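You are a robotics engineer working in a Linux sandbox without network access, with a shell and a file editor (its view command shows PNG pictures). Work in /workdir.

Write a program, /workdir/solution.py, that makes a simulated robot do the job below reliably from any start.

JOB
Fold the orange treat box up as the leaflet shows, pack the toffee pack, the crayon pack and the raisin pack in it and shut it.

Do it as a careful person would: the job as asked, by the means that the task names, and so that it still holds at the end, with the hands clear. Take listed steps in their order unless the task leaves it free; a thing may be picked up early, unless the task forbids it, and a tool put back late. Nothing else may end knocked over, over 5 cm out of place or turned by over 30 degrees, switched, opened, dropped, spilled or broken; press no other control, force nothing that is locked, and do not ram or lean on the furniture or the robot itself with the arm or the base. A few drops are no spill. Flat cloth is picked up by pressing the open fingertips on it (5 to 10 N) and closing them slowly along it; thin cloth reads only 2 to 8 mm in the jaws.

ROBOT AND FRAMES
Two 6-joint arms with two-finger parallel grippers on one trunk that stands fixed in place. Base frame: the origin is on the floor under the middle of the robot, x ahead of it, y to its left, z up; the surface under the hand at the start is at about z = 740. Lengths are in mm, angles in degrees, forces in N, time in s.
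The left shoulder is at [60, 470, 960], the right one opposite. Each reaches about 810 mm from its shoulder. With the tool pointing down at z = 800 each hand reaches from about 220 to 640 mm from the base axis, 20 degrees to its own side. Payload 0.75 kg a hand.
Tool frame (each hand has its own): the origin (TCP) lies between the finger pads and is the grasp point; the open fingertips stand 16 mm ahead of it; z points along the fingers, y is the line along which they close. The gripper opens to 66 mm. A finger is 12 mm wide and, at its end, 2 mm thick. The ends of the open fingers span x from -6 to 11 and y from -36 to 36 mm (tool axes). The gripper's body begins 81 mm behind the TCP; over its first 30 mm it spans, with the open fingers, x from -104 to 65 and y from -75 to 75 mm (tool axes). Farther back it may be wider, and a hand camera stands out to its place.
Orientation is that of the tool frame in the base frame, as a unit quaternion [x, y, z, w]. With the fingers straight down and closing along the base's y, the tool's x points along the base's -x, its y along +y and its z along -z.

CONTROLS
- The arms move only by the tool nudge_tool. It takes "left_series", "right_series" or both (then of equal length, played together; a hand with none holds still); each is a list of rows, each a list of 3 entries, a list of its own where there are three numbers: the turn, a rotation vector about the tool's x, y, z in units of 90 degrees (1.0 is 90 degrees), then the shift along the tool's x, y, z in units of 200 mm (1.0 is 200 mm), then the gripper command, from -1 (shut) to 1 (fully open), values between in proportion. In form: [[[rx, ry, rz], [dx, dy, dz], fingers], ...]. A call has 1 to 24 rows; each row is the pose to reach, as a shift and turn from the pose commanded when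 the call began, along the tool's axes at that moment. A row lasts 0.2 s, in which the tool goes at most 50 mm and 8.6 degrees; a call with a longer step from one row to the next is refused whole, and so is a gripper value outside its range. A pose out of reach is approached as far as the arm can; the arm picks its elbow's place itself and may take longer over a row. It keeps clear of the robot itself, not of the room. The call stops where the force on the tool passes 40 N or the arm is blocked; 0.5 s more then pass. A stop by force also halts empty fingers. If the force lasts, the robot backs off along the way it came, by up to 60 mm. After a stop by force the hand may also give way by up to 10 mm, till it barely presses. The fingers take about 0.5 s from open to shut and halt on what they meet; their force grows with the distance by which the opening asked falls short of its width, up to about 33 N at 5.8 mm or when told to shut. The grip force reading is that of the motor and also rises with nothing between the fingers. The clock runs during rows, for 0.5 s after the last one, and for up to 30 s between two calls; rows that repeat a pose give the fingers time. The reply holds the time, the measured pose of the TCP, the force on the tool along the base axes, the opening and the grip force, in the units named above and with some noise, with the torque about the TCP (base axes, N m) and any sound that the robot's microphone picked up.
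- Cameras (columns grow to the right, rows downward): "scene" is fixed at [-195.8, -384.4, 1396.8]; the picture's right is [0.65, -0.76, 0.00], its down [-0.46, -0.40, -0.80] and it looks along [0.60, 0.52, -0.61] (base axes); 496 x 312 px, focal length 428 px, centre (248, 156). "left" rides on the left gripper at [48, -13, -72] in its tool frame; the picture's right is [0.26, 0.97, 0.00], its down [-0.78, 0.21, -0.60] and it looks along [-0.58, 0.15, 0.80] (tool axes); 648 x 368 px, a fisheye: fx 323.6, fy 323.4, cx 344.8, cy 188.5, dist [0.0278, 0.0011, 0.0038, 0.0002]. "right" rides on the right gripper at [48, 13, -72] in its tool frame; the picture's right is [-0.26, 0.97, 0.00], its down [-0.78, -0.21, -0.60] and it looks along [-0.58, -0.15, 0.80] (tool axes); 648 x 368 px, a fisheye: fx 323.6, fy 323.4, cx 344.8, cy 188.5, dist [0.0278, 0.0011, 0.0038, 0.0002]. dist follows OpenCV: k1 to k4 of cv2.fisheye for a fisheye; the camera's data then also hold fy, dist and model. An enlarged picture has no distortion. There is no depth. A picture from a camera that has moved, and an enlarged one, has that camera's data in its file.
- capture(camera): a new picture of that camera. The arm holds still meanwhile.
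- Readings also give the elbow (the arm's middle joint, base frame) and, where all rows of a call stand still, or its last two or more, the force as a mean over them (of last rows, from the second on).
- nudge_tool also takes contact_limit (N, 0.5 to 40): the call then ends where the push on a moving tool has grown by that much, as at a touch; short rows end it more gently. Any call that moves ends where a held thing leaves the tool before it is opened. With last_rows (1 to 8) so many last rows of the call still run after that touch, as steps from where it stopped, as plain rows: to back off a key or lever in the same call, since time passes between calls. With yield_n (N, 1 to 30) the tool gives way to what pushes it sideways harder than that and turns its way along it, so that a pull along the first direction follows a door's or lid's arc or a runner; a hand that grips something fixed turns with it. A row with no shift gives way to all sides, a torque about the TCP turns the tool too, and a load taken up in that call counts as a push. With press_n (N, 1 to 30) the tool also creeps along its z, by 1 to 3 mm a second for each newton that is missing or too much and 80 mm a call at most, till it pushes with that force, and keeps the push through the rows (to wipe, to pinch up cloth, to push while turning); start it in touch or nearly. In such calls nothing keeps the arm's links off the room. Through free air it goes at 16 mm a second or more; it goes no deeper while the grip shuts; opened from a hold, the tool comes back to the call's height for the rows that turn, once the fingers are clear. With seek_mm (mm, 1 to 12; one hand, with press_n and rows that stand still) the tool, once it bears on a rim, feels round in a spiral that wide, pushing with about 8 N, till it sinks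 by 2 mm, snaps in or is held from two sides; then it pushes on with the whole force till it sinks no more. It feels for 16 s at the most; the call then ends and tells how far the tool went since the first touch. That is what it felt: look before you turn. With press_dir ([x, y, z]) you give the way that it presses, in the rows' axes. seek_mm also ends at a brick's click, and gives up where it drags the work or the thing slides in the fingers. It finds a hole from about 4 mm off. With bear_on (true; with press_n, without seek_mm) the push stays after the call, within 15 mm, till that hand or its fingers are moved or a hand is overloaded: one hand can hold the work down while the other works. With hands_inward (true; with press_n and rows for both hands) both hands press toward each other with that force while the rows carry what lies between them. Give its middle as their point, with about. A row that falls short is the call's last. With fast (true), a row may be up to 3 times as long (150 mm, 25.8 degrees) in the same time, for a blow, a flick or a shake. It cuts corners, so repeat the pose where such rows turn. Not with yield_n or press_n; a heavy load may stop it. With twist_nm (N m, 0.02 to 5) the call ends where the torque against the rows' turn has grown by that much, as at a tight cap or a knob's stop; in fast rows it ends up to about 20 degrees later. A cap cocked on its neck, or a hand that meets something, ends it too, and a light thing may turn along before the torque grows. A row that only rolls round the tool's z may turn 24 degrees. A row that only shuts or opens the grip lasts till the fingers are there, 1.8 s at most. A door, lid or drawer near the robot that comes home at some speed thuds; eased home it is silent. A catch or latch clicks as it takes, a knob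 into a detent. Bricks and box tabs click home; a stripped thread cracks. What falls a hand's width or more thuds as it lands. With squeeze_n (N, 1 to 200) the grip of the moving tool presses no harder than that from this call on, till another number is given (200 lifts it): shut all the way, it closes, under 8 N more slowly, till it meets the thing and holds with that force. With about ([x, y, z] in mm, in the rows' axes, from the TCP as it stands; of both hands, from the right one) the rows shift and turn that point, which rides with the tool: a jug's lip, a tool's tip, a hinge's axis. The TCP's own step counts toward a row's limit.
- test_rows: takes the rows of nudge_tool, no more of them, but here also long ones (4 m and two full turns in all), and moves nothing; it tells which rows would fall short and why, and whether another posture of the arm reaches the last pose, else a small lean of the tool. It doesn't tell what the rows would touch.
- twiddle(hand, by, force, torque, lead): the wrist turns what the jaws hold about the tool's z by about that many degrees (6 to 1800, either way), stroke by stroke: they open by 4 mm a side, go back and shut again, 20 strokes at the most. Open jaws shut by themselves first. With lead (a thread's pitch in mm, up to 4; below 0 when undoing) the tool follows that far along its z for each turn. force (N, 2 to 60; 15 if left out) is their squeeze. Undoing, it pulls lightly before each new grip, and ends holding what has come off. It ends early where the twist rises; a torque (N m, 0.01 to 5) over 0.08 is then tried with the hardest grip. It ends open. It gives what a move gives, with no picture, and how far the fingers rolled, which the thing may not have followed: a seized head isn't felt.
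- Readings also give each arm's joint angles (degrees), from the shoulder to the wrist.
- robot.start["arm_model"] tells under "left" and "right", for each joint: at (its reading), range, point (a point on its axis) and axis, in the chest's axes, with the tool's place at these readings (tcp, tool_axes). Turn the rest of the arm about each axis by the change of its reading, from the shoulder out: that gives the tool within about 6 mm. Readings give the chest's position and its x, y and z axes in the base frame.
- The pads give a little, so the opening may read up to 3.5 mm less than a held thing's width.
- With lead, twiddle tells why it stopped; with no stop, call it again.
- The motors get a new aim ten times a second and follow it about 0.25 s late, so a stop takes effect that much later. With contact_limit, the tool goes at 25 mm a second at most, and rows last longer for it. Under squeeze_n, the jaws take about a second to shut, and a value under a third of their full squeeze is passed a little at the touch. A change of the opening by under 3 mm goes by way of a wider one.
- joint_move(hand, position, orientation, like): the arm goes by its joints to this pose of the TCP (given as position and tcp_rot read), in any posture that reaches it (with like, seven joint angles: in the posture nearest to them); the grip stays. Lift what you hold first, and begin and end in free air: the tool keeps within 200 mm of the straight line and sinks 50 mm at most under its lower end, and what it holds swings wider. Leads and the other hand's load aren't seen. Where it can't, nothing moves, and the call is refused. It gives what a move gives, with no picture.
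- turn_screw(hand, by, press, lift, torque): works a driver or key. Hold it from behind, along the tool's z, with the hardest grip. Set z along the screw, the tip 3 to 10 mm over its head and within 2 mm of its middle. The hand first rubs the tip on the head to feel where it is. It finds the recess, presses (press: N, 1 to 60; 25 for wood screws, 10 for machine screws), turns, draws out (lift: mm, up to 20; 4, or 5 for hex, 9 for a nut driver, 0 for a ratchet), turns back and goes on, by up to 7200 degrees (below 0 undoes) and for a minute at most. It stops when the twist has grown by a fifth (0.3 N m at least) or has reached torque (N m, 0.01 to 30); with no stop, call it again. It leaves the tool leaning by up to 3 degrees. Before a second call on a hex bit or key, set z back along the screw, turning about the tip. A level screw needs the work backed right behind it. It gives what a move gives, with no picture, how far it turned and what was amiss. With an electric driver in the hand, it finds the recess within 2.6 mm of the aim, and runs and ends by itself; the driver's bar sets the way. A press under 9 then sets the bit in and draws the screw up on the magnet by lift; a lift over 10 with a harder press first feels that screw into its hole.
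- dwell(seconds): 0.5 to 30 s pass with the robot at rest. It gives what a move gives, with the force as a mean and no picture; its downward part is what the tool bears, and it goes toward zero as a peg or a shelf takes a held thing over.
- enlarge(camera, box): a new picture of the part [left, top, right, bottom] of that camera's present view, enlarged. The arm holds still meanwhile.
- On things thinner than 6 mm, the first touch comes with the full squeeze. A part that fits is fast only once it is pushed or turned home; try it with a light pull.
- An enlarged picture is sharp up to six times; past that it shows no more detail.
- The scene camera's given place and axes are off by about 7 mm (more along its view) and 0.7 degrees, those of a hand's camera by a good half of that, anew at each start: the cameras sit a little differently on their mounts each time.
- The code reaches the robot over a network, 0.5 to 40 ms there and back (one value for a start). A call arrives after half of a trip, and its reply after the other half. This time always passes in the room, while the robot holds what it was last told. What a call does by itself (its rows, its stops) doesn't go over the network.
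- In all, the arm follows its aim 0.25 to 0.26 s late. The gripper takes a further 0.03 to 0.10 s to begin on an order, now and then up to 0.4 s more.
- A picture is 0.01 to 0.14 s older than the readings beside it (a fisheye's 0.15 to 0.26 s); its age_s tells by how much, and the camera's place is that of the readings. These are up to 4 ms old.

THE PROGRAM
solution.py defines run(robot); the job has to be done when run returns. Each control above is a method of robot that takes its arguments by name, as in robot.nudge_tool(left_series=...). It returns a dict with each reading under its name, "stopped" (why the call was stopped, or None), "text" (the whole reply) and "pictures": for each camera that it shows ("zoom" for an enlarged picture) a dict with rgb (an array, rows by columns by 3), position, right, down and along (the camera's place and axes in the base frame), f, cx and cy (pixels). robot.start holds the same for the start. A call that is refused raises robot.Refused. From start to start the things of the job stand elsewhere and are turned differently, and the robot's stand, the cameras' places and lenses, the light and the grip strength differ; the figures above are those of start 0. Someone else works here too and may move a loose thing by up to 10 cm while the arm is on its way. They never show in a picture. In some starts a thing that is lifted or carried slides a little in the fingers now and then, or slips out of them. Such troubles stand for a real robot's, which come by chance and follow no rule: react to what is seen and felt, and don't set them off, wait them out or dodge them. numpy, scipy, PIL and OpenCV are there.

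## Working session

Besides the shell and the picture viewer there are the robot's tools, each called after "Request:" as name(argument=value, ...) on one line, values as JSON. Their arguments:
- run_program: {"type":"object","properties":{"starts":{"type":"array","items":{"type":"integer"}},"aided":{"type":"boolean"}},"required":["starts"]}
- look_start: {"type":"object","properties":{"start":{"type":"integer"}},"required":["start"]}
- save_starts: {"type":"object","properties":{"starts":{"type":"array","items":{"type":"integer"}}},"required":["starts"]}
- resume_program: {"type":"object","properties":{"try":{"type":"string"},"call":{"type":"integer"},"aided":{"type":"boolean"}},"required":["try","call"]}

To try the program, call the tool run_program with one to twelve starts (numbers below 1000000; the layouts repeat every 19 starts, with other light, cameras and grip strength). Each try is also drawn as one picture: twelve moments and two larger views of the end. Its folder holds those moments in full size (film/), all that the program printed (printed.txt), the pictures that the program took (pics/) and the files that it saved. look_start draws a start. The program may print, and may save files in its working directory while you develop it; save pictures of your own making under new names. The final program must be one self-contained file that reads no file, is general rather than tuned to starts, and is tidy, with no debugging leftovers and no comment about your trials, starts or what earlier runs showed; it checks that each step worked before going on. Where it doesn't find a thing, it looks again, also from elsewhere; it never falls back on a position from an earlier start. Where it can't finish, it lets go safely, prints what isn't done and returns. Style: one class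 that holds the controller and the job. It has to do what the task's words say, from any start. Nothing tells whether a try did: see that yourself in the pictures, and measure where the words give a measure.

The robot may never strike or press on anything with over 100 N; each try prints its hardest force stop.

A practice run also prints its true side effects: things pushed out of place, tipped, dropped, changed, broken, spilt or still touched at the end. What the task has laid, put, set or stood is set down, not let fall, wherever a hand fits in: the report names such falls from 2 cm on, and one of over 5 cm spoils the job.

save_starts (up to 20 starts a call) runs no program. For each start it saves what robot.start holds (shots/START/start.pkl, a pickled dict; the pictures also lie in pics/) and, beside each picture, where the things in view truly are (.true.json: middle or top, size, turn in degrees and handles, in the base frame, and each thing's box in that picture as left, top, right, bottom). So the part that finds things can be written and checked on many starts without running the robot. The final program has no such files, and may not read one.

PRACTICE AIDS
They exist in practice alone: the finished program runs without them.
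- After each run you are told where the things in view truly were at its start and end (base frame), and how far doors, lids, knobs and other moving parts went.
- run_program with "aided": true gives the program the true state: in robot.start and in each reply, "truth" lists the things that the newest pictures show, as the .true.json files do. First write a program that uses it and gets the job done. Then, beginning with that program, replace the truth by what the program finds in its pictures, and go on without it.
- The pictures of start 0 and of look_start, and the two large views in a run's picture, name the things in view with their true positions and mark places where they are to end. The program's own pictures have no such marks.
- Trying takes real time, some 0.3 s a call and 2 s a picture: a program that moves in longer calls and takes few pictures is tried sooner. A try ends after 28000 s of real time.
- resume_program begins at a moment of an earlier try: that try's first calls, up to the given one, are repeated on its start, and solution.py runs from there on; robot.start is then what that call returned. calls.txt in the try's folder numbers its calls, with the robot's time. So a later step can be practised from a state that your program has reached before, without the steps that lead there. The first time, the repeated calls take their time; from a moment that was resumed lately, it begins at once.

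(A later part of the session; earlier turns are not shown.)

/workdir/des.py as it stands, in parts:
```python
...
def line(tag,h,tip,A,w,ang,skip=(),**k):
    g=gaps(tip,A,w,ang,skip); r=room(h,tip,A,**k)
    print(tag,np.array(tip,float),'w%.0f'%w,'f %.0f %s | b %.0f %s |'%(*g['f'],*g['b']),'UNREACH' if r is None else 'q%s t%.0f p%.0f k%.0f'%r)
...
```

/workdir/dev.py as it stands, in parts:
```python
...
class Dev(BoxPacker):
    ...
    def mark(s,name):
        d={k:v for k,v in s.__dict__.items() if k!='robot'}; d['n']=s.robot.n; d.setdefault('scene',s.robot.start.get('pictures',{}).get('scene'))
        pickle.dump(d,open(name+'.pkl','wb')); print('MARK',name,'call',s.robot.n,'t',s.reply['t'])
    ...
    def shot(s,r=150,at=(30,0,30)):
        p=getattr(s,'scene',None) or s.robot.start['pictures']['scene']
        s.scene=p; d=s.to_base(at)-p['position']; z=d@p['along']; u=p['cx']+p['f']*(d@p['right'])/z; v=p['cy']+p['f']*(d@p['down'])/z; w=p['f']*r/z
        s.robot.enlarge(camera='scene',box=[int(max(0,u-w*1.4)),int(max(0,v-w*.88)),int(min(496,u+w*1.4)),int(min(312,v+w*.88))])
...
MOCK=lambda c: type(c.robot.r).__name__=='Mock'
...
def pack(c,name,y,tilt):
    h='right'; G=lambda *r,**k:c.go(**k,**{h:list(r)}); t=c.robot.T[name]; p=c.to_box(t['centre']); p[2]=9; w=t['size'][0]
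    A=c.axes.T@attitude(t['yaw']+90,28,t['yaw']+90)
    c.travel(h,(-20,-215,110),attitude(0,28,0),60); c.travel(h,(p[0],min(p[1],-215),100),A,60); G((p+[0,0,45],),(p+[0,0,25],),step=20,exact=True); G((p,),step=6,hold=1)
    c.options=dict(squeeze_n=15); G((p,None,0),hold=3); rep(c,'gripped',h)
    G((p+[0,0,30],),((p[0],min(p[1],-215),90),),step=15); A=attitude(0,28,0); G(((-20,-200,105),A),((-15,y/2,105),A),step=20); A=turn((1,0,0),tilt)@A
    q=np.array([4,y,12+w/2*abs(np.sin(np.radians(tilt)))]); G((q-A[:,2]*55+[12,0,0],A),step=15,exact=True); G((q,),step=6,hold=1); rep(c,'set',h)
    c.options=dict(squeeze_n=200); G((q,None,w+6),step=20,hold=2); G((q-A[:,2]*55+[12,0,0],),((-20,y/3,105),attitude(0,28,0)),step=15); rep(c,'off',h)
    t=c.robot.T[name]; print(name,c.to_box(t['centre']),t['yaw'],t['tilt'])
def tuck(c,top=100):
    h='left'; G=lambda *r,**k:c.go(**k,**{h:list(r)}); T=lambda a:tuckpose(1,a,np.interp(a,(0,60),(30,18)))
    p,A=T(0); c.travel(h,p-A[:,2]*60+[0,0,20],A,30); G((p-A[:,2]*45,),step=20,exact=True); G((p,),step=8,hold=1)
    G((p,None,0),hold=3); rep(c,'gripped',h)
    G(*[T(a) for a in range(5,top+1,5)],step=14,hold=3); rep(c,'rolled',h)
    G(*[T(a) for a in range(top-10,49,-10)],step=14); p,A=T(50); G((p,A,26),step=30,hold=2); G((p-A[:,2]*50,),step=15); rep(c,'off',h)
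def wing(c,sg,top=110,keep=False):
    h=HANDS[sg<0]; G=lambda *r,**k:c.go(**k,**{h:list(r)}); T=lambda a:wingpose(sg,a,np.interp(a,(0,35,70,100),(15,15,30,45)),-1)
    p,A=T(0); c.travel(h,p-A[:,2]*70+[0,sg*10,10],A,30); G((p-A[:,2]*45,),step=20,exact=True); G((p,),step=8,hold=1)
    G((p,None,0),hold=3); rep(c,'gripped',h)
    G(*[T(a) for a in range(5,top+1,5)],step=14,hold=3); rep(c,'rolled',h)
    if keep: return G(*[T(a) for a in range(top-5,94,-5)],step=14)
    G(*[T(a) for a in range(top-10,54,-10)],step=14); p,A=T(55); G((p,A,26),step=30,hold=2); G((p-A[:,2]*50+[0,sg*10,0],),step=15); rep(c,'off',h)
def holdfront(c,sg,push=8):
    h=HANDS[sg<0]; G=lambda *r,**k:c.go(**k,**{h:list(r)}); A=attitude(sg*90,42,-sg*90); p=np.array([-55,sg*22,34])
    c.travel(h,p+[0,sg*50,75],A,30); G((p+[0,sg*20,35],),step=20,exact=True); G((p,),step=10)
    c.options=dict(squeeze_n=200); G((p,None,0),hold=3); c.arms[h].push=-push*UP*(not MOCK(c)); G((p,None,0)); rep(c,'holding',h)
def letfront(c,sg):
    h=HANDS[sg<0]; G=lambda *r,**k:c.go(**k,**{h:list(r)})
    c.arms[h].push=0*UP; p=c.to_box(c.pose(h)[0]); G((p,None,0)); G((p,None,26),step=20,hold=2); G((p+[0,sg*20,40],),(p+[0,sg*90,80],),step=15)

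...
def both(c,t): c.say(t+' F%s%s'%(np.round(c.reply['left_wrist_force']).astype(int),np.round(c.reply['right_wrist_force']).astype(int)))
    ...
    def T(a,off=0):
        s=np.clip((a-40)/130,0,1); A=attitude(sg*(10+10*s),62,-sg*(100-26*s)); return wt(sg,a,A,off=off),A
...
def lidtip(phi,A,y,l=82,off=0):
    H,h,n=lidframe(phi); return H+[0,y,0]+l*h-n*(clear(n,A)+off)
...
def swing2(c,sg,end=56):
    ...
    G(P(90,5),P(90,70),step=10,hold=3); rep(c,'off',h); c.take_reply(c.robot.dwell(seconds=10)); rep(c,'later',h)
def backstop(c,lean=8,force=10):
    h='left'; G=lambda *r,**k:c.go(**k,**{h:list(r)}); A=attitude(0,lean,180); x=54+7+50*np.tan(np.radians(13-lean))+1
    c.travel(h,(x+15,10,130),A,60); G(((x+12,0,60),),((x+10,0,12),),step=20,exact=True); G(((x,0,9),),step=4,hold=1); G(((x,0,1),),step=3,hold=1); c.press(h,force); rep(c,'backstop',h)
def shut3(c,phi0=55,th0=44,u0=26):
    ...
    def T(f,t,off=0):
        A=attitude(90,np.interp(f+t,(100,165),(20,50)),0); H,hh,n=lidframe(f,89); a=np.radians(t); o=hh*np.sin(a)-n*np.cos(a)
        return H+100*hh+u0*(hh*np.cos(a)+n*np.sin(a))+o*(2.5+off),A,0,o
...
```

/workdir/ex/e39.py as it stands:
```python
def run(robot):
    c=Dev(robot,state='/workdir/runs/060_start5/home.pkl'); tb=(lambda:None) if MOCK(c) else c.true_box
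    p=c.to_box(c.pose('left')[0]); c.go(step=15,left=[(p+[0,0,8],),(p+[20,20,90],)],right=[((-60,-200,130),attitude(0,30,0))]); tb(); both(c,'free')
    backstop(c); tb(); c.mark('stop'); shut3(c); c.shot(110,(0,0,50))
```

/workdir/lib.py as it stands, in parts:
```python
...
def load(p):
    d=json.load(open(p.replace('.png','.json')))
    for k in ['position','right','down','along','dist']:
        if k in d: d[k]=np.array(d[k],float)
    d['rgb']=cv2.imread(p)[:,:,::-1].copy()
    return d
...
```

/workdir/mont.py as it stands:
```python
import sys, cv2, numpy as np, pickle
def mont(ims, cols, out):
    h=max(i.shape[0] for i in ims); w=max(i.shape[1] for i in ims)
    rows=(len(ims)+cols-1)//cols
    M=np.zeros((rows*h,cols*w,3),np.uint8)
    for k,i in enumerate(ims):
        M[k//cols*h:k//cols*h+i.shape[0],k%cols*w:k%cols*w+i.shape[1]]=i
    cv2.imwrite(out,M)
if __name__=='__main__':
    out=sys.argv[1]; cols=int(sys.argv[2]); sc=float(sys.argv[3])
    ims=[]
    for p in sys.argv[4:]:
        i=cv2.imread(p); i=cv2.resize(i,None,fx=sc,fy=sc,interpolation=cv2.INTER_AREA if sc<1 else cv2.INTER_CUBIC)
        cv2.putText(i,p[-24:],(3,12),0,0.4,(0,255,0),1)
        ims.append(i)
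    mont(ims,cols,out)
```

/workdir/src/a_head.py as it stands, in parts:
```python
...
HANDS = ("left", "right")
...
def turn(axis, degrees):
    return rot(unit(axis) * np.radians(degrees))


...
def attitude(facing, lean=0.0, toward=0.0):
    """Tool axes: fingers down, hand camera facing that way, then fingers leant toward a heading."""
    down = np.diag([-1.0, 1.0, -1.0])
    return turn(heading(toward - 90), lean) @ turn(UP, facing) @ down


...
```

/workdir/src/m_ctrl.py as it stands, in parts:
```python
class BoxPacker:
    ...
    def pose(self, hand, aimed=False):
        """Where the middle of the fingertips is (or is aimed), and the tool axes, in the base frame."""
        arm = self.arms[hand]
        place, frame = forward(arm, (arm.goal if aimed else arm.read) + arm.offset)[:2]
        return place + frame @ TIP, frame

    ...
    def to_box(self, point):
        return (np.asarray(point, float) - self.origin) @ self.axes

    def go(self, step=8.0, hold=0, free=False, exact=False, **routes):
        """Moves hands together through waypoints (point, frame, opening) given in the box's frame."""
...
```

Request:
resume_program(try="060_start5", call=328, aided=true)

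```text
start 5: the program crashed; ended at 592 s after 2 calls; force stops 0; side effects: none; picture: runs/063_start5/film.png
truly, at the start (base frame, mm): orange treat box middle [399.0, 89.0, 741.0], turned -88.0 degrees; toffee pack middle [337.0, -168.0, 749.0], turned -99.0 degrees; orange treat box inside top [403.0, 89.0, 743.0], turned -88.0 degrees; crayon pack middle [540.0, -110.0, 748.0], turned -93.0 degrees; raisin pack middle [519.0, -186.0, 749.0], turned -90.0 degrees; orange treat box back wall middle [475.0, 91.0, 741.0], turned to -0.0 degrees (shut 90.0, open 0.0); orange treat box front wall middle [323.0, 86.0, 741.0], turned to 0.0 degrees (shut 90.0, open 0.0); orange treat box left outer wall middle [395.0, 197.0, 741.0], turned to -0.0 degrees (shut 90.0, open 0.0); orange treat box left back ear middle [470.0, 193.0, 741.0], turned to 0.0 degrees (shut 90.0, open 0.0); orange treat box left front ear middle [321.0, 188.0, 741.0], turned to -0.0 degrees (shut 90.0, open 0.0); orange treat box left wall top middle [394.0, 224.0, 741.0], turned to -0.0 degrees (shut 90.0, open 0.0); orange treat box right outer wall middle [403.0, -19.0, 741.0], turned to -0.0 degrees (shut 90.0, open 0.0); orange treat box left inner wall middle [393.0, 251.0, 741.0], turned to 0.0 degrees (shut 90.0, open 0.0); orange treat box right back ear middle [477.0, -11.0, 741.0], turned to 0.0 degrees (shut 90.0, open 0.0); orange treat box right front ear middle [328.0, -16.0, 741.0], turned to -0.0 degrees (shut 90.0, open 0.0); orange treat box lid middle [549.0, 94.0, 741.0], turned to -0.0 degrees (shut 90.0, open 0.0)
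truly, at the end (base frame, mm): orange treat box middle [386.0, 38.0, 741.0], turned -78.0 degrees; toffee pack middle [379.0, 78.0, 752.0], turned -80.0 degrees; orange treat box inside top [390.0, 39.0, 743.0], turned -78.0 degrees; crayon pack middle [392.0, 30.0, 751.0], turned -77.0 degrees; raisin pack middle [405.0, -16.0, 752.0], turned -76.0 degrees; orange treat box lid middle [395.0, 40.0, 819.0], turned to 54.8 degrees (shut 90.0, open 0.0); orange treat box back wall middle [436.0, 49.0, 766.0], turned to 90.9 degrees (shut 90.0, open 0.0); orange treat box left lid wing middle [369.0, 109.0, 805.0], turned to 87.4 degrees (shut 90.0, open 0.0); orange treat box right lid wing middle [401.0, -33.0, 805.0], turned to 87.3 degrees (shut 90.0, open 0.0); orange treat box tuck flap middle [335.0, 27.0, 843.0], turned to 43.5 degrees (shut 90.0, open 0.0); orange treat box left wall top middle [369.0, 116.0, 791.0], turned to 80.1 degrees (shut 90.0, open 0.0); orange treat box right wall top middle [403.0, -40.0, 791.0], turned to 86.6 degrees (shut 90.0, open 0.0); orange treat box left inner wall middle [370.0, 113.0, 768.0], turned to 99.0 degrees (shut 90.0, open 0.0); orange treat box left outer wall middle [368.0, 120.0, 766.0], turned to 89.5 degrees (shut 90.0, open 0.0); orange treat box right inner wall middle [403.0, -37.0, 767.0], turned to 92.6 degrees (shut 90.0, open 0.0); orange treat box right outer wall middle [404.0, -43.0, 766.0], turned to 89.4 degrees (shut 90.0, open 0.0)
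truly, parts that move: orange treat box back wall turns from 90 (shut) to 0 (open) degrees: -0 at the start, -0 to 90.9 on the way, 90.9 at the end; orange treat box front wall turns from 90 (shut) to 0 (open) degrees: 0 at the start, 0 to 88.7 on the way, 88.7 at the end; orange treat box left outer wall turns from 90 (shut) to 0 (open) degrees: -0 at the start, -0 to 89.5 on the way, 89.5 at the end; orange treat box left back ear turns from 90 (shut) to 0 (open) degrees: 0 at the start, 0 to 0 on the way, 0 at the end; orange treat box left front ear turns from 90 (shut) to 0 (open) degrees: -0 at the start, -0 to 89.4 on the way, 89.4 at the end; orange treat box left wall top turns from 90 (shut) to 0 (open) degrees: -0 at the start, -0 to 80.1 on the way, 80.1 at the end; orange treat box right outer wall turns from 90 (shut) to 0 (open) degrees: -0 at the start, -0 to 89.4 on the way, 89.4 at the end; orange treat box left inner wall turns from 90 (shut) to 0 (open) degrees: 0 at the start, 0 to 99 on the way, 99 at the end
329 free F[ 0  0 -3][ 1  4 -2] L[-18.6  51.4 162.1] e[-0.1 -0.6  0.8] R[-109.1 -188.5  134.6] e[-2.5 -1.1  4.6] box[0. 0. 1.] 0 t0 F=89 B=91 LID=55 TK=44 lfe=89 lo=90 lt=80 li=99 ro=89 rt=87 ri=93 lw=87 rw=87
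Traceback (most recent call last):
  File "solution.py", line 874, in run
    backstop(c); tb(); c.mark('stop'); shut3(c); c.shot(110,(0,0,50))
    ~~~~~~~~^^^
  File "solution.py", line 854, in backstop
    c.travel(h,(x+15,10,130),A,60); G(((x+12,0,60),),((x+10,0,12),),step=20,exact=True); G(((x,0,9),),step=4,hold=1); G(((x,0,1),),step=3,hold=1); c.press(h,force); rep(c,'backstop',h)
                                    ~^^^^^^^^^^^^^^^^^^^^^^^^^^^^^^^^^^^^^^^^^^^^^^^^^^
  File "solution.py", line 853, in <lambda>
    h='left'; G=lambda *r,**k:c.go(**k,**{h:list(r)}); A=attitude(0,lean,180); x=54+7+50*np.tan(np.radians(13-lean))+1
                              ~~~~^^^^^^^^^^^^^^^^^^^
  File "solution.py", line 375, in go
    paths[hand] = self.plan(hand, poses, step)
                  ~~~~~~~~~^^^^^^^^^^^^^^^^^^^
  File "solution.py", line 309, in plan
    raise GiveUp("the %s hand cannot reach %s" % (hand, np.round(to_tip)))
<run_path>.GiveUp: the left hand cannot reach [461.  54. 752.]
```

```bash
cd /workdir; cat > /tmp/r.py <<'E'
exec(open('/workdir/des.py').read())
for org,th in (((360,30),0),((386,38),12),((370,60),0)):
  for lean in (8,0,-5):
    A=attitude(0,lean,180); x=54+7+50*np.tan(np.radians(13-lean))+1
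    ang={'back':90,'front':89,'lid':52,'tuck':44}
    for s in HANDS: ang.update({s+' outer':90,s+' top':85,s+' inner':95,s+' back ear':90,s+' front ear':90,s+' wing':88})
    line('%s %d'%(org,lean),'left',(x,0,1),A,60,ang,org=org,th=th)
E
python3 /tmp/r.py
```

```text
(360, 30) 8 [66.  0.  1.] w60 f 3 lid@46 | b 12 lid:cam | q[48. 68. 33.  6. 84. 47.] t86 p219 k148
(360, 30) 0 [74.  0.  1.] w60 f 2 lid@49 | b 3 lid:cam | q[49. 62. 45.  0. 73. 49.] t85 p214 k148
(360, 30) -5 [78.  0.  1.] w60 f 2 lid@51 | b -2 lid:cam | q[50. 60. 51. -4. 67. 52.] t79 p210 k148
(386, 38) 8 [66.  0.  1.] w60 f 3 lid@46 | b 12 lid:cam | q[44. 67. 37.  7. 81. 55.] t86 p240 k133
(386, 38) 0 [74.  0.  1.] w60 f 2 lid@49 | b 3 lid:cam | q[46. 62. 46.  0. 72. 58.] t85 p235 k136
(386, 38) -5 [78.  0.  1.] w60 f 2 lid@51 | b -2 lid:cam | q[47. 60. 50. -5. 67. 61.] t79 p230 k140
(370, 60) 8 [66.  0.  1.] w60 f 3 lid@46 | b 12 lid:cam | q[45. 63. 45.  6. 78. 43.] t86 p229 k133
(370, 60) 0 [74.  0.  1.] w60 f 2 lid@49 | b 3 lid:cam | q[47. 58. 54.  0. 68. 47.] t85 p224 k149
(370, 60) -5 [78.  0.  1.] w60 f 2 lid@51 | b -2 lid:cam | q[48. 56. 59. -4. 62. 49.] t79 p220 k160
```

```bash
cd /workdir; sed -i 's/def backstop(c,lean=8,force=10)/def backstop(c,lean=2,force=10)/; s/x=54+7+50\*np.tan(np.radians(13-lean))+1/x=53+7+50*np.tan(np.radians(13-lean))/' dev.py; ./b ex/e39.py; python3 mock.py 5 2>&1 | grep -v '^3' | tail -20
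```

```text
MARK stop call 337 t 13.1
MARK entered call 356 t 37.4
   ROOM call 29 table 65 platform 9 bucket 283
MARK home call 362 t 50.8
mock ok t=64 calls=35 pics=1
left [39. 15. 39. -6. 24. -1.] [ 51.  63. 111.  54.  89.  54.]
right [ 62.   7.  57. -71.  41. -22.] [ 80.  52. 122. -12.  73. 129.]
```

Request:
resume_program(try="060_start5", call=328, aided=true)

```text
start 5: the program ran to its end; ended at 656 s after 40 calls; force stops 0; side effects: none; picture: runs/064_start5/film.png
truly, at the start (base frame, mm): orange treat box middle [399.0, 89.0, 741.0], turned -88.0 degrees; toffee pack middle [337.0, -168.0, 749.0], turned -99.0 degrees; orange treat box inside top [403.0, 89.0, 743.0], turned -88.0 degrees; crayon pack middle [540.0, -110.0, 748.0], turned -93.0 degrees; raisin pack middle [519.0, -186.0, 749.0], turned -90.0 degrees; orange treat box back wall middle [475.0, 91.0, 741.0], turned to -0.0 degrees (shut 90.0, open 0.0); orange treat box front wall middle [323.0, 86.0, 741.0], turned to 0.0 degrees (shut 90.0, open 0.0); orange treat box left outer wall middle [395.0, 197.0, 741.0], turned to -0.0 degrees (shut 90.0, open 0.0); orange treat box left back ear middle [470.0, 193.0, 741.0], turned to 0.0 degrees (shut 90.0, open 0.0); orange treat box left front ear middle [321.0, 188.0, 741.0], turned to -0.0 degrees (shut 90.0, open 0.0); orange treat box left wall top middle [394.0, 224.0, 741.0], turned to -0.0 degrees (shut 90.0, open 0.0); orange treat box right outer wall middle [403.0, -19.0, 741.0], turned to -0.0 degrees (shut 90.0, open 0.0); orange treat box left inner wall middle [393.0, 251.0, 741.0], turned to 0.0 degrees (shut 90.0, open 0.0); orange treat box right back ear middle [477.0, -11.0, 741.0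], turned to 0.0 degrees (shut 90.0, open 0.0); orange treat box right front ear middle [328.0, -16.0, 741.0], turned to -0.0 degrees (shut 90.0, open 0.0); orange treat box lid middle [549.0, 94.0, 741.0], turned to -0.0 degrees (shut 90.0, open 0.0)
truly, at the end (base frame, mm): orange treat box middle [388.0, 40.0, 741.0], turned -77.0 degrees; toffee pack middle [382.0, 82.0, 752.0], turned -80.0 degrees; orange treat box lid middle [390.0, 40.0, 801.0], turned to 77.2 degrees (shut 90.0, open 0.0); orange treat box tuck flap middle [341.0, 29.0, 790.0], turned to 98.6 degrees (shut 90.0, open 0.0); orange treat box front wall middle [337.0, 28.0, 766.0], turned to 88.7 degrees (shut 90.0, open 0.0); orange treat box left wall top middle [370.0, 118.0, 791.0], turned to 80.1 degrees (shut 90.0, open 0.0); orange treat box left lid wing middle [369.0, 110.0, 784.0], turned to 88.2 degrees (shut 90.0, open 0.0); orange treat box right lid wing middle [401.0, -32.0, 784.0], turned to 88.2 degrees (shut 90.0, open 0.0); orange treat box right wall top middle [406.0, -39.0, 791.0], turned to 86.4 degrees (shut 90.0, open 0.0); orange treat box left front ear middle [341.0, 111.0, 765.0], turned to 89.4 degrees (shut 90.0, open 0.0); orange treat box left inner wall middle [371.0, 114.0, 768.0], turned to 99.0 degrees (shut 90.0, open 0.0); orange treat box left outer wall middle [370.0, 121.0, 766.0], turned to 89.5 degrees (shut 90.0, open 0.0); orange treat box right front ear middle [377.0, -45.0, 765.0], turned to 89.4 degrees (shut 90.0, open 0.0); orange treat box right inner wall middle [405.0, -35.0, 767.0], turned to 92.8 degrees (shut 90.0, open 0.0); orange treat box back wall middle [438.0, 51.0, 766.0], turned to 90.8 degrees (shut 90.0, open 0.0); orange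 treat box right outer wall middle [406.0, -42.0, 766.0], turned to 89.4 degrees (shut 90.0, open 0.0)
truly, parts that move: orange treat box back wall turns from 90 (shut) to 0 (open) degrees: -0 at the start, -0 to 91 on the way, 90.8 at the end; orange treat box front wall turns from 90 (shut) to 0 (open) degrees: 0 at the start, 0 to 88.7 on the way, 88.7 at the end; orange treat box left outer wall turns from 90 (shut) to 0 (open) degrees: -0 at the start, -0 to 89.5 on the way, 89.5 at the end; orange treat box left back ear turns from 90 (shut) to 0 (open) degrees: 0 at the start, 0 to 0 on the way, 0 at the end; orange treat box left front ear turns from 90 (shut) to 0 (open) degrees: -0 at the start, -0 to 89.4 on the way, 89.4 at the end; orange treat box left wall top turns from 90 (shut) to 0 (open) degrees: -0 at the start, -0 to 80.1 on the way, 80.1 at the end; orange treat box right outer wall turns from 90 (shut) to 0 (open) degrees: -0 at the start, -0 to 89.4 on the way, 89.4 at the end; orange treat box left inner wall turns from 90 (shut) to 0 (open) degrees: 0 at the start, 0 to 99 on the way, 99 at the end
 0 t0 F=89 B=91 LID=64 TK=114 lfe=89 lo=90 lt=80 li=99 ro=89 rt=87 ri=93 lw=88 rw=88
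353    ins [ 2.9  0.   0.   3.8 -0.3 -0.9] F[-2  1 17][-5 -6  3] L[70.5 -0.3  1.2] e[-0.   0.3 -0.2] R[-40.1  -3.4  70. ] e[ 2.3 -3.4 -0.3] box[4. 0. 1.] 0 t0 F=89 B=91 LID=66 TK=108 lfe=89 lo=90 lt=80 li=99 ro=89 rt=87 ri=93 lw=88 rw=88
354 69 108 F[-1  1 16][-4 -1  4] L[70.5 -0.3  1.2] e[-0.   0.3 -0.2] R[-42.3  -2.9  61.4] e[ 2.5 -2.9  0.9] box[4. 0. 1.] 0 t0 F=89 B=91 LID=72 TK=105 lfe=89 lo=90 lt=80 li=99 ro=89 rt=87 ri=93 lw=88 rw=88
355    ins [ 3.3  0.   0.   3.4 -0.7 -0.1] F[-2  1 17][-2 -1  3] L[70.6 -0.2  1.2] e[-0.   0.4 -0.2] R[-43.7  -0.9  59.9] e[ 1.2 -0.9 -0.6] box[4. 0. 1.] 0 t0 F=89 B=91 LID=72 TK=102 lfe=89 lo=90 lt=80 li=99 ro=89 rt=87 ri=93 lw=88 rw=88
356 75 104 F[-1  0 17][1 2 1] L[70.5 -0.3  1.2] e[-0.   0.3 -0.2] R[-45.5   0.6  52.5] e[1.7 0.6 2. ] box[4. 0. 1.] 0 t0 F=89 B=91 LID=72 TK=101 lfe=89 lo=90 lt=80 li=99 ro=89 rt=87 ri=93 lw=88 rw=88
357    ins [ 3.5  0.   0.   3.3 -0.3  0.2] F[-2  0 18][-1 -2  2] L[70.5 -0.3  1.2] e[-0.   0.3 -0.2] R[-46.6  -0.1  52.2] e[ 0.5 -0.1  1.8] box[4. 0. 1.] 0 t0 F=89 B=91 LID=72 TK=101 lfe=89 lo=90 lt=80 li=99 ro=89 rt=87 ri=93 lw=88 rw=88
MARK entered call 357 t 627.1
358 let go F[-1 -1 16][ 0  0 -2] L[70.5 -0.3  1.2] e[-0.   0.3 -0.2] R[-60.5  -0.2  81.5] e[ 0.7 -0.2  0.8] box[4. 0. 1.] 0 t0 F=89 B=91 LID=72 TK=101 lfe=89 lo=90 lt=80 li=99 ro=89 rt=87 ri=93 lw=88 rw=88
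359 left off F[ 5 -3 -1][ 0  0 -2] L[ 69.7 149.8 113.4] e[-0.8  0.1  2.3] R[-59.4   0.4  83.5] e[1.8 0.4 2.9] box[4. 0. 1.] 0 t0 F=89 B=91 LID=72 TK=101 lfe=89 lo=90 lt=80 li=99 ro=89 rt=87 ri=93 lw=88 rw=88
364 home F[ 3 -2 -1][-2 -5 18] L[ 69.2 151.3 113.5] e[-1.4  1.6  2.3] R[-25.3   4.4  68.2] e[ 6.   4.4 20.7] box[7. 4. 1.] 1 t0 F=89 B=91 LID=78 TK=98 lfe=89 lo=90 lt=80 li=99 ro=89 rt=86 ri=93 lw=88 rw=88
365 pressed F[ 2 -2  0][ 5  3 18] L[ 69.2 151.3 113.7] e[-1.3  1.7  2.5] R[-27.3   4.1  68.5] e[-2.  -0.2  0.3] box[7. 4. 3.] 1 t1 F=89 B=91 LID=78 TK=98 lfe=89 lo=90 lt=80 li=99 ro=89 rt=86 ri=93 lw=88 rw=88
MARK home call 365 t 642.7
366 off F[ 2 -2 -1][ 0  0 -2] L[ 69.2 151.4 114.1] e[-1.3  1.8  2.9] R[-31.8   1.6 123.7] e[-0.4  1.6  1.4] box[2. 2. 1.] 1 t0 F=89 B=91 LID=77 TK=99 lfe=89 lo=90 lt=80 li=99 ro=89 rt=86 ri=93 lw=88 rw=88
367 later F[-1  1  0][1 2 0] L[ 68.3 151.7 115.9] e[-2.2  2.   4.7] R[-31.6   3.2 128.4] e[-0.2  3.2  6.1] box[2. 2. 1.] 1 t0 F=89 B=91 LID=77 TK=99 lfe=89 lo=90 lt=80 li=99 ro=89 rt=86 ri=93 lw=88 rw=88
```

```bash
cd /workdir; cut -c1-250 runs/064_start5/printed.txt | head -18; ls runs/064_start5/pics runs/064_start5/film; python3 - <<'E'
import json,glob
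for f in sorted(glob.glob('/workdir/runs/064_start5/pics/*.json'))[-2:]:
    print(f); d=json.load(open(f))
    if 'things' in d:
        for t in d['things']: print(t)
E
```

```text
329 free F[ 0  0 -3][ 1  4 -2] L[-18.6  51.4 162.1] e[-0.1 -0.6  0.8] R[-109.1 -188.5  134.6] e[-2.5 -1.1  4.6] box[0. 0. 1.] 0 t0 F=89 B=91 LID=55 TK=44 lfe=89 lo=90 lt=80 li=99 ro=89 rt=87 ri=93 lw=87 rw=87
337 backstop F[ 4 -6 19] w59.8 L[70.5 -0.4  1.3] e[-0.1  0.2 -0.1] box[0. 0. 1.] 0 t0 F=89 B=91 LID=55 TK=44 lfe=89 lo=90 lt=80 li=99 ro=89 rt=87 ri=93 lw=87 rw=87
MARK stop call 337 t 600.5
343 on F[-2  2 16][0 1 1] L[70.5 -0.3  1.2] e[-0.1  0.4 -0.1] R[-56.4   0.8 103.9] e[-1.   0.8 -0.1] box[0. 0. 1.] 0 t0 F=89 B=91 LID=55 TK=44 lfe=89 lo=90 lt=80 li=99 ro=89 rt=87 ri=93 lw=87 rw=87
344 55 62 F[-2  1 16][0 6 0] L[70.5 -0.3  1.1] e[-0.1  0.4 -0.2] R[-52.1  -2.5  98.4] e[ 1.7 -2.5  0.1] box[ 3. -1.  1.] 2 t0 F=89 B=91 LID=56 TK=52 lfe=89 lo=90 lt=80 li=99 ro=89 rt=87 ri=93 lw=87 rw=87
345    ins [ 0.3  0.   0.  -0.  -0.   0.2] F[-2  1 16][-2 -4  2] L[70.5 -0.3  1.1] e[-0.1  0.4 -0.2] R[-51.7  -0.4  97.1] e[ 2.1 -0.4 -1.2] box[4. 0. 1.] 1 t0 F=89 B=91 LID=57 TK=51 lfe=89 lo=90 lt=80 li=99 ro=89 rt=87 ri=93 lw=87 rw=87
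346 55 78 F[-2  0 16][-3  1  5] L[70.5 -0.3  1.2] e[-0.   0.3 -0.2] R[-44.7  -4.2  92.2] e[ 5.5 -4.2  0.2] box[4. 0. 1.] 0 t0 F=89 B=91 LID=58 TK=68 lfe=89 lo=90 lt=80 li=99 ro=89 rt=87 ri=93 lw=88 rw=87
347    ins [1.  0.  0.  0.2 0.  0.3] F[-2  1 16][0 3 0] L[70.5 -0.3  1.2] e[-0.   0.3 -0.2] R[-47.   -3.5  91.6] e[ 3.3 -3.5 -0.4] box[4. 0. 1.] 0 t0 F=89 B=91 LID=59 TK=62 lfe=89 lo=90 lt=80 li=99 ro=89 rt=87 ri=93 lw=88 rw=88
348 56 94 F[ 0  0 16][-6  0  5] L[70.5 -0.3  1.2] e[-0.   0.3 -0.2] R[-39.   -3.5  87.6] e[ 6.7 -3.5  2.5] box[4. 0. 1.] 0 t0 F=89 B=91 LID=57 TK=93 lfe=89 lo=90 lt=80 li=99 ro=89 rt=87 ri=93 lw=87 rw=87
349    ins [ 1.6  0.   0.   0.6 -0.1  0.3] F[-2  2 17][-4 -4  4] L[70.5 -0.3  1.2] e[-0.   0.3 -0.2] R[-41.2  -3.7  83.7] e[ 4.5 -3.7 -1.4] box[4. 0. 1.] 0 t0 F=89 B=91 LID=60 TK=92 lfe=89 lo=90 lt=80 li=99 ro=89 rt=87 ri=93 lw=88 rw=88
350 58 108 F[ 1 -1 16][-6  0  5] L[70.5 -0.3  1.2] e[-0.   0.3 -0.2] R[-31.5  -3.4  85.8] e[ 9.7 -3.4  6.9] box[4. 0. 1.] 0 t0 F=89 B=91 LID=57 TK=120 lfe=89 lo=90 lt=80 li=99 ro=89 rt=87 ri=93 lw=87 rw=87
351    ins [2.5 0.  0.  2.2 0.  0.2] F[-1  0 17][-4  0  3] L[70.5 -0.3  1.2] e[-0.   0.3 -0.2] R[-37.6  -3.8  79.2] e[ 3.6 -3.8  0.3] box[4. 0. 1.] 0 t0 F=89 B=91 LID=61 TK=107 lfe=89 lo=90 lt=80 li=99 ro=89 rt=87 ri=93 lw=88 rw=88
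352 63 110 F[-1 -1 16][-5 -1  4] L[70.6 -0.2  1.2] e[-0.   0.4 -0.2] R[-36.9  -3.5  74.1] e[ 5.5 -3.5  3.7] box[4. 0. 1.] 0 t0 F=89 B=91 LID=64 TK=114 lfe=89 lo=90 lt=80 li=99 ro=89 rt=87 ri=93 lw=88 rw=88
353    ins [ 2.9  0.   0.   3.8 -0.3 -0.9] F[-2  1 17][-5 -6  3] L[70.5 -0.3  1.2] e[-0.   0.3 -0.2] R[-40.1  -3.4  70. ] e[ 2.3 -3.4 -0.3] box[4. 0. 1.] 0 t0 F=89 B=91 LID=66 TK=108 lfe=89 lo=90 lt=80 li=99 ro=89 rt=87 ri=93 lw=88 rw=88
354 69 108 F[-1  1 16][-4 -1  4] L[70.5 -0.3  1.2] e[-0.   0.3 -0.2] R[-42.3  -2.9  61.4] e[ 2.5 -2.9  0.9] box[4. 0. 1.] 0 t0 F=89 B=91 LID=72 TK=105 lfe=89 lo=90 lt=80 li=99 ro=89 rt=87 ri=93 lw=88 rw=88
355    ins [ 3.3  0.   0.   3.4 -0.7 -0.1] F[-2  1 17][-2 -1  3] L[70.6 -0.2  1.2] e[-0.   0.4 -0.2] R[-43.7  -0.9  59.9] e[ 1.2 -0.9 -0.6] box[4. 0. 1.] 0 t0 F=89 B=91 LID=72 TK=102 lfe=89 lo=90 lt=80 li=99 ro=89 rt=87 ri=93 lw=88 rw=88
356 75 104 F[-1  0 17][1 2 1] L[70.5 -0.3  1.2] e[-0.   0.3 -0.2] R[-45.5   0.6  52.5] e[1.7 0.6 2. ] box[4. 0. 1.] 0 t0 F=89 B=91 LID=72 TK=101 lfe=89 lo=90 lt=80 li=99 ro=89 rt=87 ri=93 lw=88 rw=88
357    ins [ 3.5  0.   0.   3.3 -0.3  0.2] F[-2  0 18][-1 -2  2] L[70.5 -0.3  1.2] e[-0.   0.3 -0.2] R[-46.6  -0.1  52.2] e[ 0.5 -0.1  1.8] box[4. 0. 1.] 0 t0 F=89 B=91 LID=72 TK=101 lfe=89 lo=90 lt=80 li=99 ro=89 rt=87 ri=93 lw=88 rw=88
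runs/064_start5/film:
00_586s.png
01_586s.png
02_618s.png
03_618s.png
04_618s.png
05_618s.png
06_656s.png
07_656s.png
08_656s.png
09_656s.png
10_656s.png
11_656s.png

runs/064_start5/pics:
434_zoom.json
434_zoom.png
/workdir/runs/064_start5/pics/434_zoom.json
```

View /workdir/runs/064_start5/film.png

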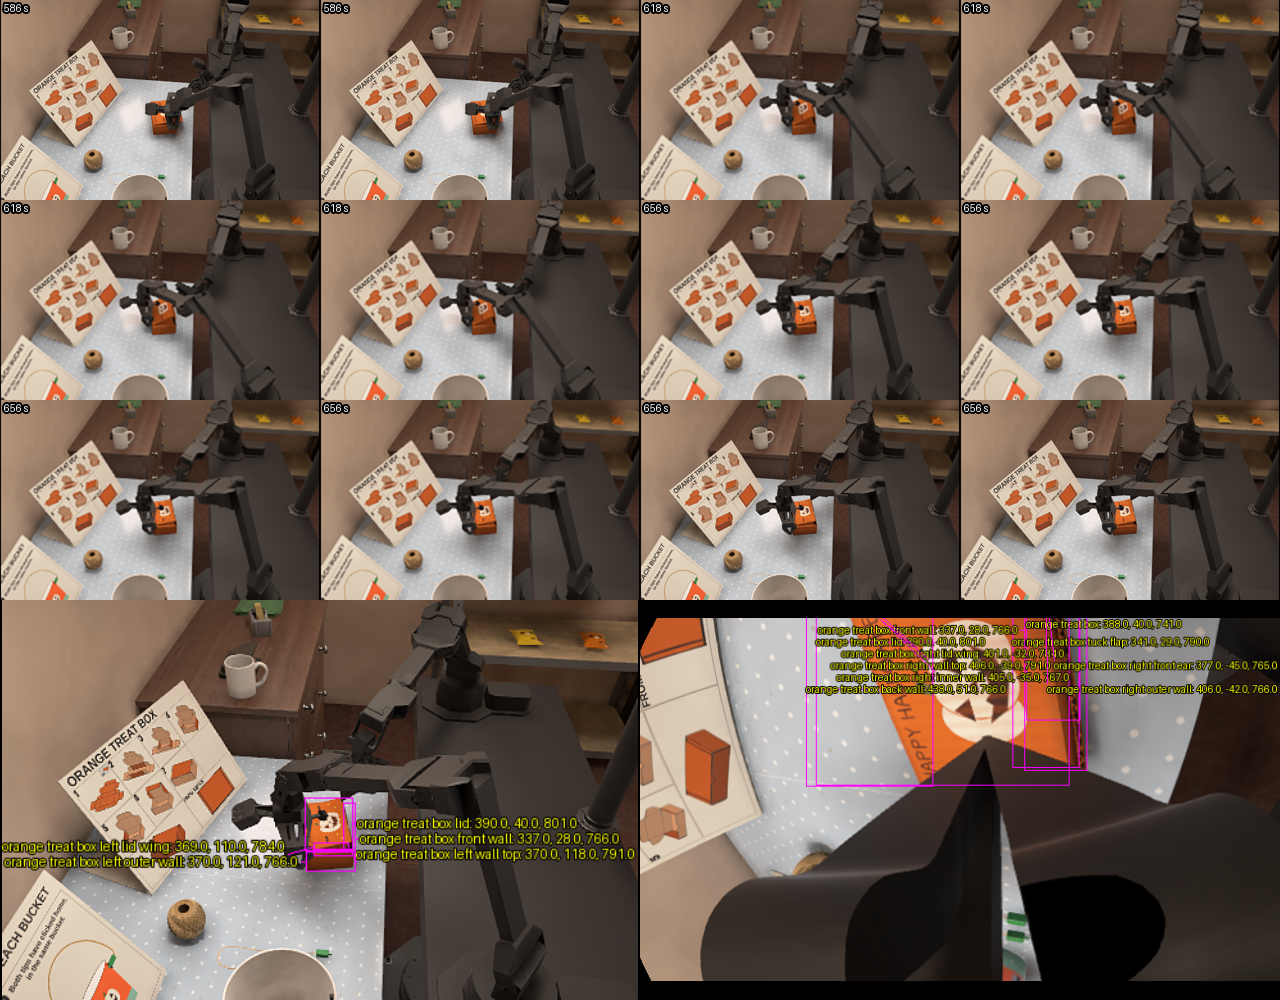

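```bash
cd /workdir; cut -c1-200 runs/055_start5/printed.txt | head -24
```

```text
198 gripped F[ 1  3 -2] w36.5 R[ -22.7 -195.4   12.1] e[2.3 1.6 3.1] box[0. 0. 1.] 0 t0 rfe=89 rbe=89 lo=89 lt=80 ro=89 rt=87 ri=92 B~84 F~84 LID~84
204 set F[-4 -6  8] w35.2 R[ 5.7 42.6 18.8] e[1.7 0.6 2.1] box[6. 6. 1.] 3 t0 F=84 B=84 lfe=89 lbe=89 lo=89 lt=80 li=99 rt=87 ri=92
206 off F[-2 -7  0] w42.2 R[-20.4  15.8  99.9] e[-0.4  1.8 -5.1] box[4. 2. 1.] 3 t0 F=84 B=84 lfe=89 lbe=89 lo=89 lt=80 li=99 rt=87
toffee pack [ 3. 38. 12.] -87.0 0
214 gripped F[ 4  2 -2] w36.2 R[ 140.8 -223.9   10.6] e[-0.7  0.8  1.6] box[0. 0. 1.] -0 t0 lfe=89 lbe=89 rbe=89 lo=89 lt=80 li=99 ro=89 B~84 F~84 LID~84
221 set F[-2  1  8] w33.0 R[  5.6 -43.2  17.3] e[ 1.6 -0.2  0.9] box[1. 1. 1.] -0 t0 F=84 B=84 rfe=89 rbe=89 lt=80 li=99 ro=89 rt=87 ri=92
223 off F[ 2  6 -1] w40.0 R[-19.6 -15.2 105.4] e[ 0.4 -0.9  0.4] box[1. 1. 1.] -0 t0 F=84 B=84 rfe=89 rbe=89 lt=80 ro=89 rt=87 ri=92
raisin pack [  6.6 -45.4  12. ] -87.0 0
231 gripped F[ 2  1 -1] w36.5 R[ 164.5 -149.    10.3] e[-0.8  1.9  1.3] box[0. 0. 1.] -0 t0 B=84 rbe=89 lo=89 lt=80 ro=89 rt=87 ri=92 LID~84
238 set F[-4 -6  4] w29.1 R[ 5.2  2.1 18.5] e[1.2 2.1 6.5] box[2. 2. 1.] -0 t0 F=84 B=84 lfe=89 rfe=89 rbe=89 lo=89 lt=80 li=99 ro=89 rt=87 ri=92
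240 off F[ 0  2 -2] w36.2 R[-19.3   0.9 106.7] e[0.7 0.9 1.7] box[-1.  5.  1.] 2 t0 F=84 B=84 rfe=89 lt=80 li=99 ro=89 rt=87 ri=92
crayon pack [ 3.8 -3.2 11. ] -84.0 0
MARK packed call 240 t 432.3
250 holding F[ 2  6 14] w2.6 R[-54.  -23.2  33.7] e[ 1.  -1.2 -0.3] box[-1.  1.  2.] 0 t0 F=88 B=84 lfe=89 rfe=89 rbe=89 lt=80 li=99 ro=89 rt=87 ri=92
255 gripped F[0 1 0] w1.9 L[ 69.4  51.9 169.4] e[ 0.1 -0.1 -2.1] box[-1. -1.  2.] 0 t0 F=88 B=84 lfe=89 rfe=89 rbe=89 ro=89 rt=87 ri=92
256 rolled F[-3  8  5] w1.9 L[ 44.4  51.3 148.7] e[-0.8 -0.7  0.5] box[-0. -1.  1.] 0 t0 F=88 B=84 TK=98 rfe=89 rbe=89 lt=80 ro=89 rt=87 ri=92
259 off F[ 3 -2 -2] w25.9 L[ 39.7  97.7 180.3] e[-0.2 -1.3  2.5] box[-1. -1.  1.] 0 t0 F=88 B=84 TK=48 lfe=89 rfe=89 rbe=89 li=99 ro=89 rt=87 ri=92 LID~84
MARK tuck call 259 t 467.6
267 gripped F[1 0 7] w1.9 L[ 62.2  99.9 111.5] e[-0.9  0.9 -0.4] box[0. 0. 1.] 0 t0 F=88 TK=48 rfe=89 lbe=89 rbe=89 lt=80 ro=89 rt=87 ri=92 B~84
269 rolled F[-4  6  0] w1.9 L[ 38.9  56.9 114. ] e[-0.9 -1.7 -0.3] box[ 2. -1.  2.] -1 t0 F=88 LID=5 TK=36 rfe=89 lbe=89 rbe=89 lt=80 ro=89 rt=87 ri=92 lw=120 B~84
272 off F[ 3 -4 -1] w25.9 L[ 29.9 109.2 162.4] e[0.3 0.2 0.9] box[-1.  1.  1.] 1 t0 F=88 B=84 TK=38 lfe=89 rfe=89 rbe=89 li=99 ro=89 rt=87 ri=92 lw=60 LID~83
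MARK lwing call 273 t 495.5
284 holding F[-1 -2 13] w2.6 L[-54.3  22.2  34.6] e[0.7 0.2 0.6] box[-0. -3.  1.] -0 t0 F=88 B=84 lfe=89 rfe=89 lbe=89 lo=90 lt=80 li=99 ro=89 rt=87 lw=60 LID~83
292 gripped F[1 0 7] w1.9 R[ 63.5 -99.2 113. ] e[ 0.4 -0.2  1.1] box[0. 0. 1.] -0 t0 F=88 TK=38 lfe=89 lbe=89 rbe=89 lo=90 lt=80 li=99 rt=87 B~84
```

```bash
cd /workdir; cat > /tmp/r.py <<'E'
exec(open('/workdir/des.py').read())
ang={'back':84,'front':84,'lid':0,'tuck':0}
for s in HANDS: ang.update({s+' outer':90,s+' top':85,s+' inner':95,s+' back ear':90,s+' front ear':90,s+' wing':0})
for y,w in ((42,36),(-43,34),(0,30)):
  for lean in (20,28,35):
    for tilt in ((12,16,20) if y else (0,)):
        A=turn((1,0,0),tilt*np.sign(y))@attitude(0,lean,0); q=np.array([4,y,3+10+w/2*abs(np.sin(np.radians(tilt)))])
        line('%d l%d t%d'%(y,lean,tilt),'right',q,A,w+5,ang,skip=('floor',),org=(365,30))
E
python3 /tmp/r.py
```

```text
42 l20 t12 [ 4. 42. 17.] w41 f 2 left inner@34 | b -8 tuck:d405 | q[ 64.  55.  59. -18.  47.  77.] t69 p103 k301
42 l20 t16 [ 4. 42. 18.] w41 f 5 left inner@30 | b -8 tuck:d405 | q[ 64.  53.  65. -17.  41.  78.] t68 p99 k307
42 l20 t20 [ 4. 42. 19.] w41 f 7 left inner@27 | b -8 tuck:d405 | q[ 63.  51.  70. -17.  34.  78.] t66 p99 k314
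42 l28 t12 [ 4. 42. 17.] w41 f 1 left inner@38 | b 10 tuck:d405 | q[ 67.  55.  63. -31.  44.  89.] t57 p80 k299
42 l28 t16 [ 4. 42. 18.] w41 f 3 left inner@35 | b 10 tuck:d405 | q[ 67.  53.  68. -33.  38.  93.] t56 p80 k305
42 l28 t20 [ 4. 42. 19.] w41 f 3 front@73 | b 8 front:rail | q[ 66.  51.  73. -35.  32.  97.] t54 p76 k311
42 l35 t12 [ 4. 42. 17.] w41 f -1 left inner@43 | b 12 front:rail | q[ 70.  55.  65. -43.  44. 101.] t46 p61 k298
42 l35 t16 [ 4. 42. 18.] w41 f -2 front@72 | b 8 front:rail | q[ 69.  53.  70. -46.  39. 106.] t45 p61 k303
42 l35 t20 [ 4. 42. 19.] w41 f -4 front@74 | b 4 front:rail | q[ 69.  51.  74. -50.  34. 113.] t44 p60 k309
-43 l20 t12 [  4. -43.  17.] w39 f 2 right inner@35 | b -8 tuck:d405 | q[ 64.  55.  59. -25.  69.  72.] t69 p103 k345
-43 l20 t16 [  4. -43.  18.] w39 f 5 right inner@31 | b -8 tuck:d405 | q[ 65.  59.  53. -26.  75.  70.] t67 p99 k336
-43 l20 t20 [  4. -43.  19.] w39 f 7 right inner@27 | b -9 tuck:d405 | q[ 66.  63.  46. -27.  82.  68.] t66 p99 k321
-43 l28 t12 [  4. -43.  17.] w39 f 0 right inner@39 | b 10 tuck:d405 | q[ 67.  54.  65. -34.  65.  80.] t57 p80 k346
-43 l28 t16 [  4. -43.  18.] w39 f 3 right inner@35 | b 10 tuck:d405 | q[ 68.  57.  60. -34.  70.  77.] t56 p80 k338
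-43 l28 t20 [  4. -43.  19.] w39 f 3 front@73 | b 8 front:rail | q[ 68.  60.  54. -34.  76.  74.] t54 p76 k323
-43 l35 t12 [  4. -43.  17.] w39 f -2 right inner@44 | b 12 front:rail | q[ 69.  53.  69. -42.  62.  87.] t45 p61 k347
-43 l35 t16 [  4. -43.  18.] w39 f -2 front@72 | b 8 front:rail | q[ 70.  56.  65. -42.  67.  84.] t44 p61 k341
-43 l35 t20 [  4. -43.  19.] w39 f -4 front@74 | b 3 front:rail | q[ 70.  58.  60. -42.  72.  80.] t43 p59 k327
0 l20 t0 [ 4.  0. 13.] w35 f 23 front@55 | b -8 tuck:d405 | q[ 64.  55.  59. -21.  58.  75.] t72 p104 k325
0 l28 t0 [ 4.  0. 13.] w35 f 13 front@60 | b 11 tuck:d405 | q[ 67.  54.  64. -32.  55.  84.] t59 p84 k325
0 l35 t0 [ 4.  0. 13.] w35 f 5 front@64 | b 18 front:cam | q[ 69.  54.  67. -42.  53.  94.] t48 p67 k325
```

```bash
cd /workdir; ls runs/055_start5/pics runs/058_start5/pics; grep -h "gripped\|set \|off " runs/054_start5/printed.txt | head -3; python3 - <<'E'
import json,glob
for f in sorted(glob.glob('/workdir/runs/05[5-9]*/pics/*true*.json')): print(f)
E
```

```text
runs/055_start5/pics:
289_zoom.json
289_zoom.png
355_zoom.json
355_zoom.png

runs/058_start5/pics:
372_zoom.json
372_zoom.png
197 gripped F[ 0  2 -2] w37.1 R[ -24.3 -196.2   11.7] e[0.7 0.8 2.7] box[0. 0. 1.] 0 t0 rfe=89 rbe=89 lo=89 lt=80 ro=89 rt=87 ri=92 B~84 F~84 LID~84
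204 set F[-3 -5  7] w35.2 R[ 4.2 44.3 18.5] e[0.2 2.3 1.9] box[4. 5. 1.] 1 t0 F=84 B=84 lfe=89 lbe=89 lo=89 lt=80 li=99 rt=87 ri=92
206 off F[-2 -5  1] w42.2 R[-20.5  15.5 100.3] e[-0.5  1.5 -4.7] box[4. 5. 1.] 1 t0 F=84 B=84 lfe=89 rfe=89 lo=89 lt=80 li=99 rt=87
```

```bash
cd /workdir; rm -f v/a.png; python3 mont.py v/a.png 2 1 $(ls runs/055_start5/pics/*.png) $(ls runs/058_start5/pics/*.png); python3 -c "
from PIL import Image; print(Image.open('/workdir/v/a.png').size)"
```

```text
(992, 624)
```

View /workdir/v/a.png

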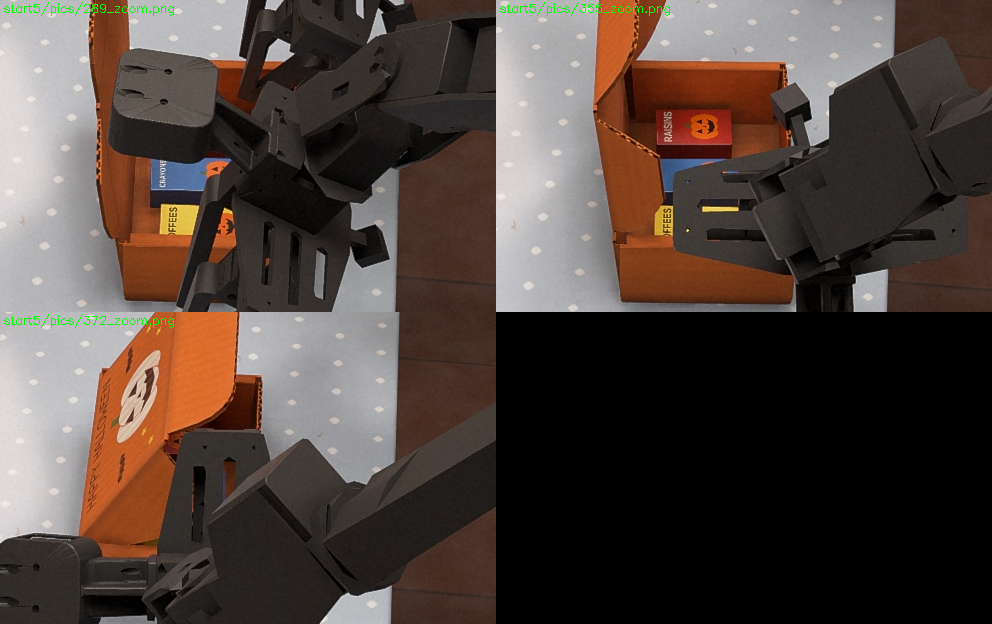

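```bash
cd /workdir; cat > ex/e40.py <<'E'
def run(robot):
    c=Dev(robot,state='/workdir/runs/054_start5/moved.pkl'); tb=(lambda:None) if MOCK(c) else c.true_box
    def where():
        for n in ('toffee','crayon','raisin'): print('  ',n,c.to_box(c.robot.T[n+' pack']['centre']),end='')
        print()
    pack(c,'crayon pack',0,0); tb()
    pack(c,'toffee pack',42,15); tb(); where()
    pack(c,'raisin pack',-42,-15); tb(); where(); c.mark('packed')
    holdfront(c,-1); tb(); tuck(c); tb()
    wing(c,1,120); c.go(step=30,left=[((20,190,150),)]); tb()
    letfront(c,-1); holdfront(c,1); tb(); wing(c,-1,110,True); letfront(c,1); tb(); where(); c.mark('grip')
    swing2(c,-1); tb(); c.mark('handed'); A=attitude(0,35,-90)
    c.go(step=8,hold=1,left=[(lidtip(p,A,35),A) for p in (60,66,72)],right=[((-60,-200,130),attitude(0,30,0))]); both(c,'pressed')
    p=c.to_box(c.pose('left')[0]); c.go(step=15,left=[(p+[0,0,8],),(p+[20,20,80],)]); tb(); both(c,'free'); c.mark('free')
    backstop(c); tb(); c.mark('stop'); shut3(c,ang(c,'LID',50)+ang(c,'B',90)-90,ang(c,'TK',35)); c.shot(110,(0,0,50))
E
sed -i 's/G((q,None,w+6),step=20,hold=2)/G((q,None,w+5),step=20,hold=2)/' dev.py; ./b ex/e40.py; python3 mock.py 5 2>&1 | grep -v '^[0-9]' | tail -20
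```

```text
MARK packed call 230 t 66.4
   GAP call 61 [137 135 133 131 129 127 123 120 117 113 110 105  99  81  73  65  56  47  39  32  30  32  25  16]
   GAP call 62 [16 16 16]
   toffee [ -25. -197.    9.]   crayon [ 178. -139.    8.]   raisin [ 157. -215.    9.]
MARK grip call 278 t 160.4
   ROOM call 94 table 36 platform 7 bucket 103
MARK down call 286 t 174.0
   ROOM call 98 table 52 platform 9 bucket 395
MARK handed call 290 t 183.4
MARK free call 292 t 187.8
MARK stop call 297 t 196.1
   GAP call 107 [37 27 19  9  2  2]
   GAP call 108 [ 6  8  9 10 10]
   GAP call 109 [ 8 13 26 31 36 36]
MARK entered call 314 t 219.2
   ROOM call 123 table 61 platform 10 bucket 280
MARK home call 319 t 231.7
mock ok t=245 calls=128 pics=1
left [ 22.   2.  27. -55.  26. -79.] [ 66.  66. 130. 132.  95. 108.]
right [ 37.   8.  57. -84.  25. -50.] [ 82.  56. 122.  84.  78. 151.]
```

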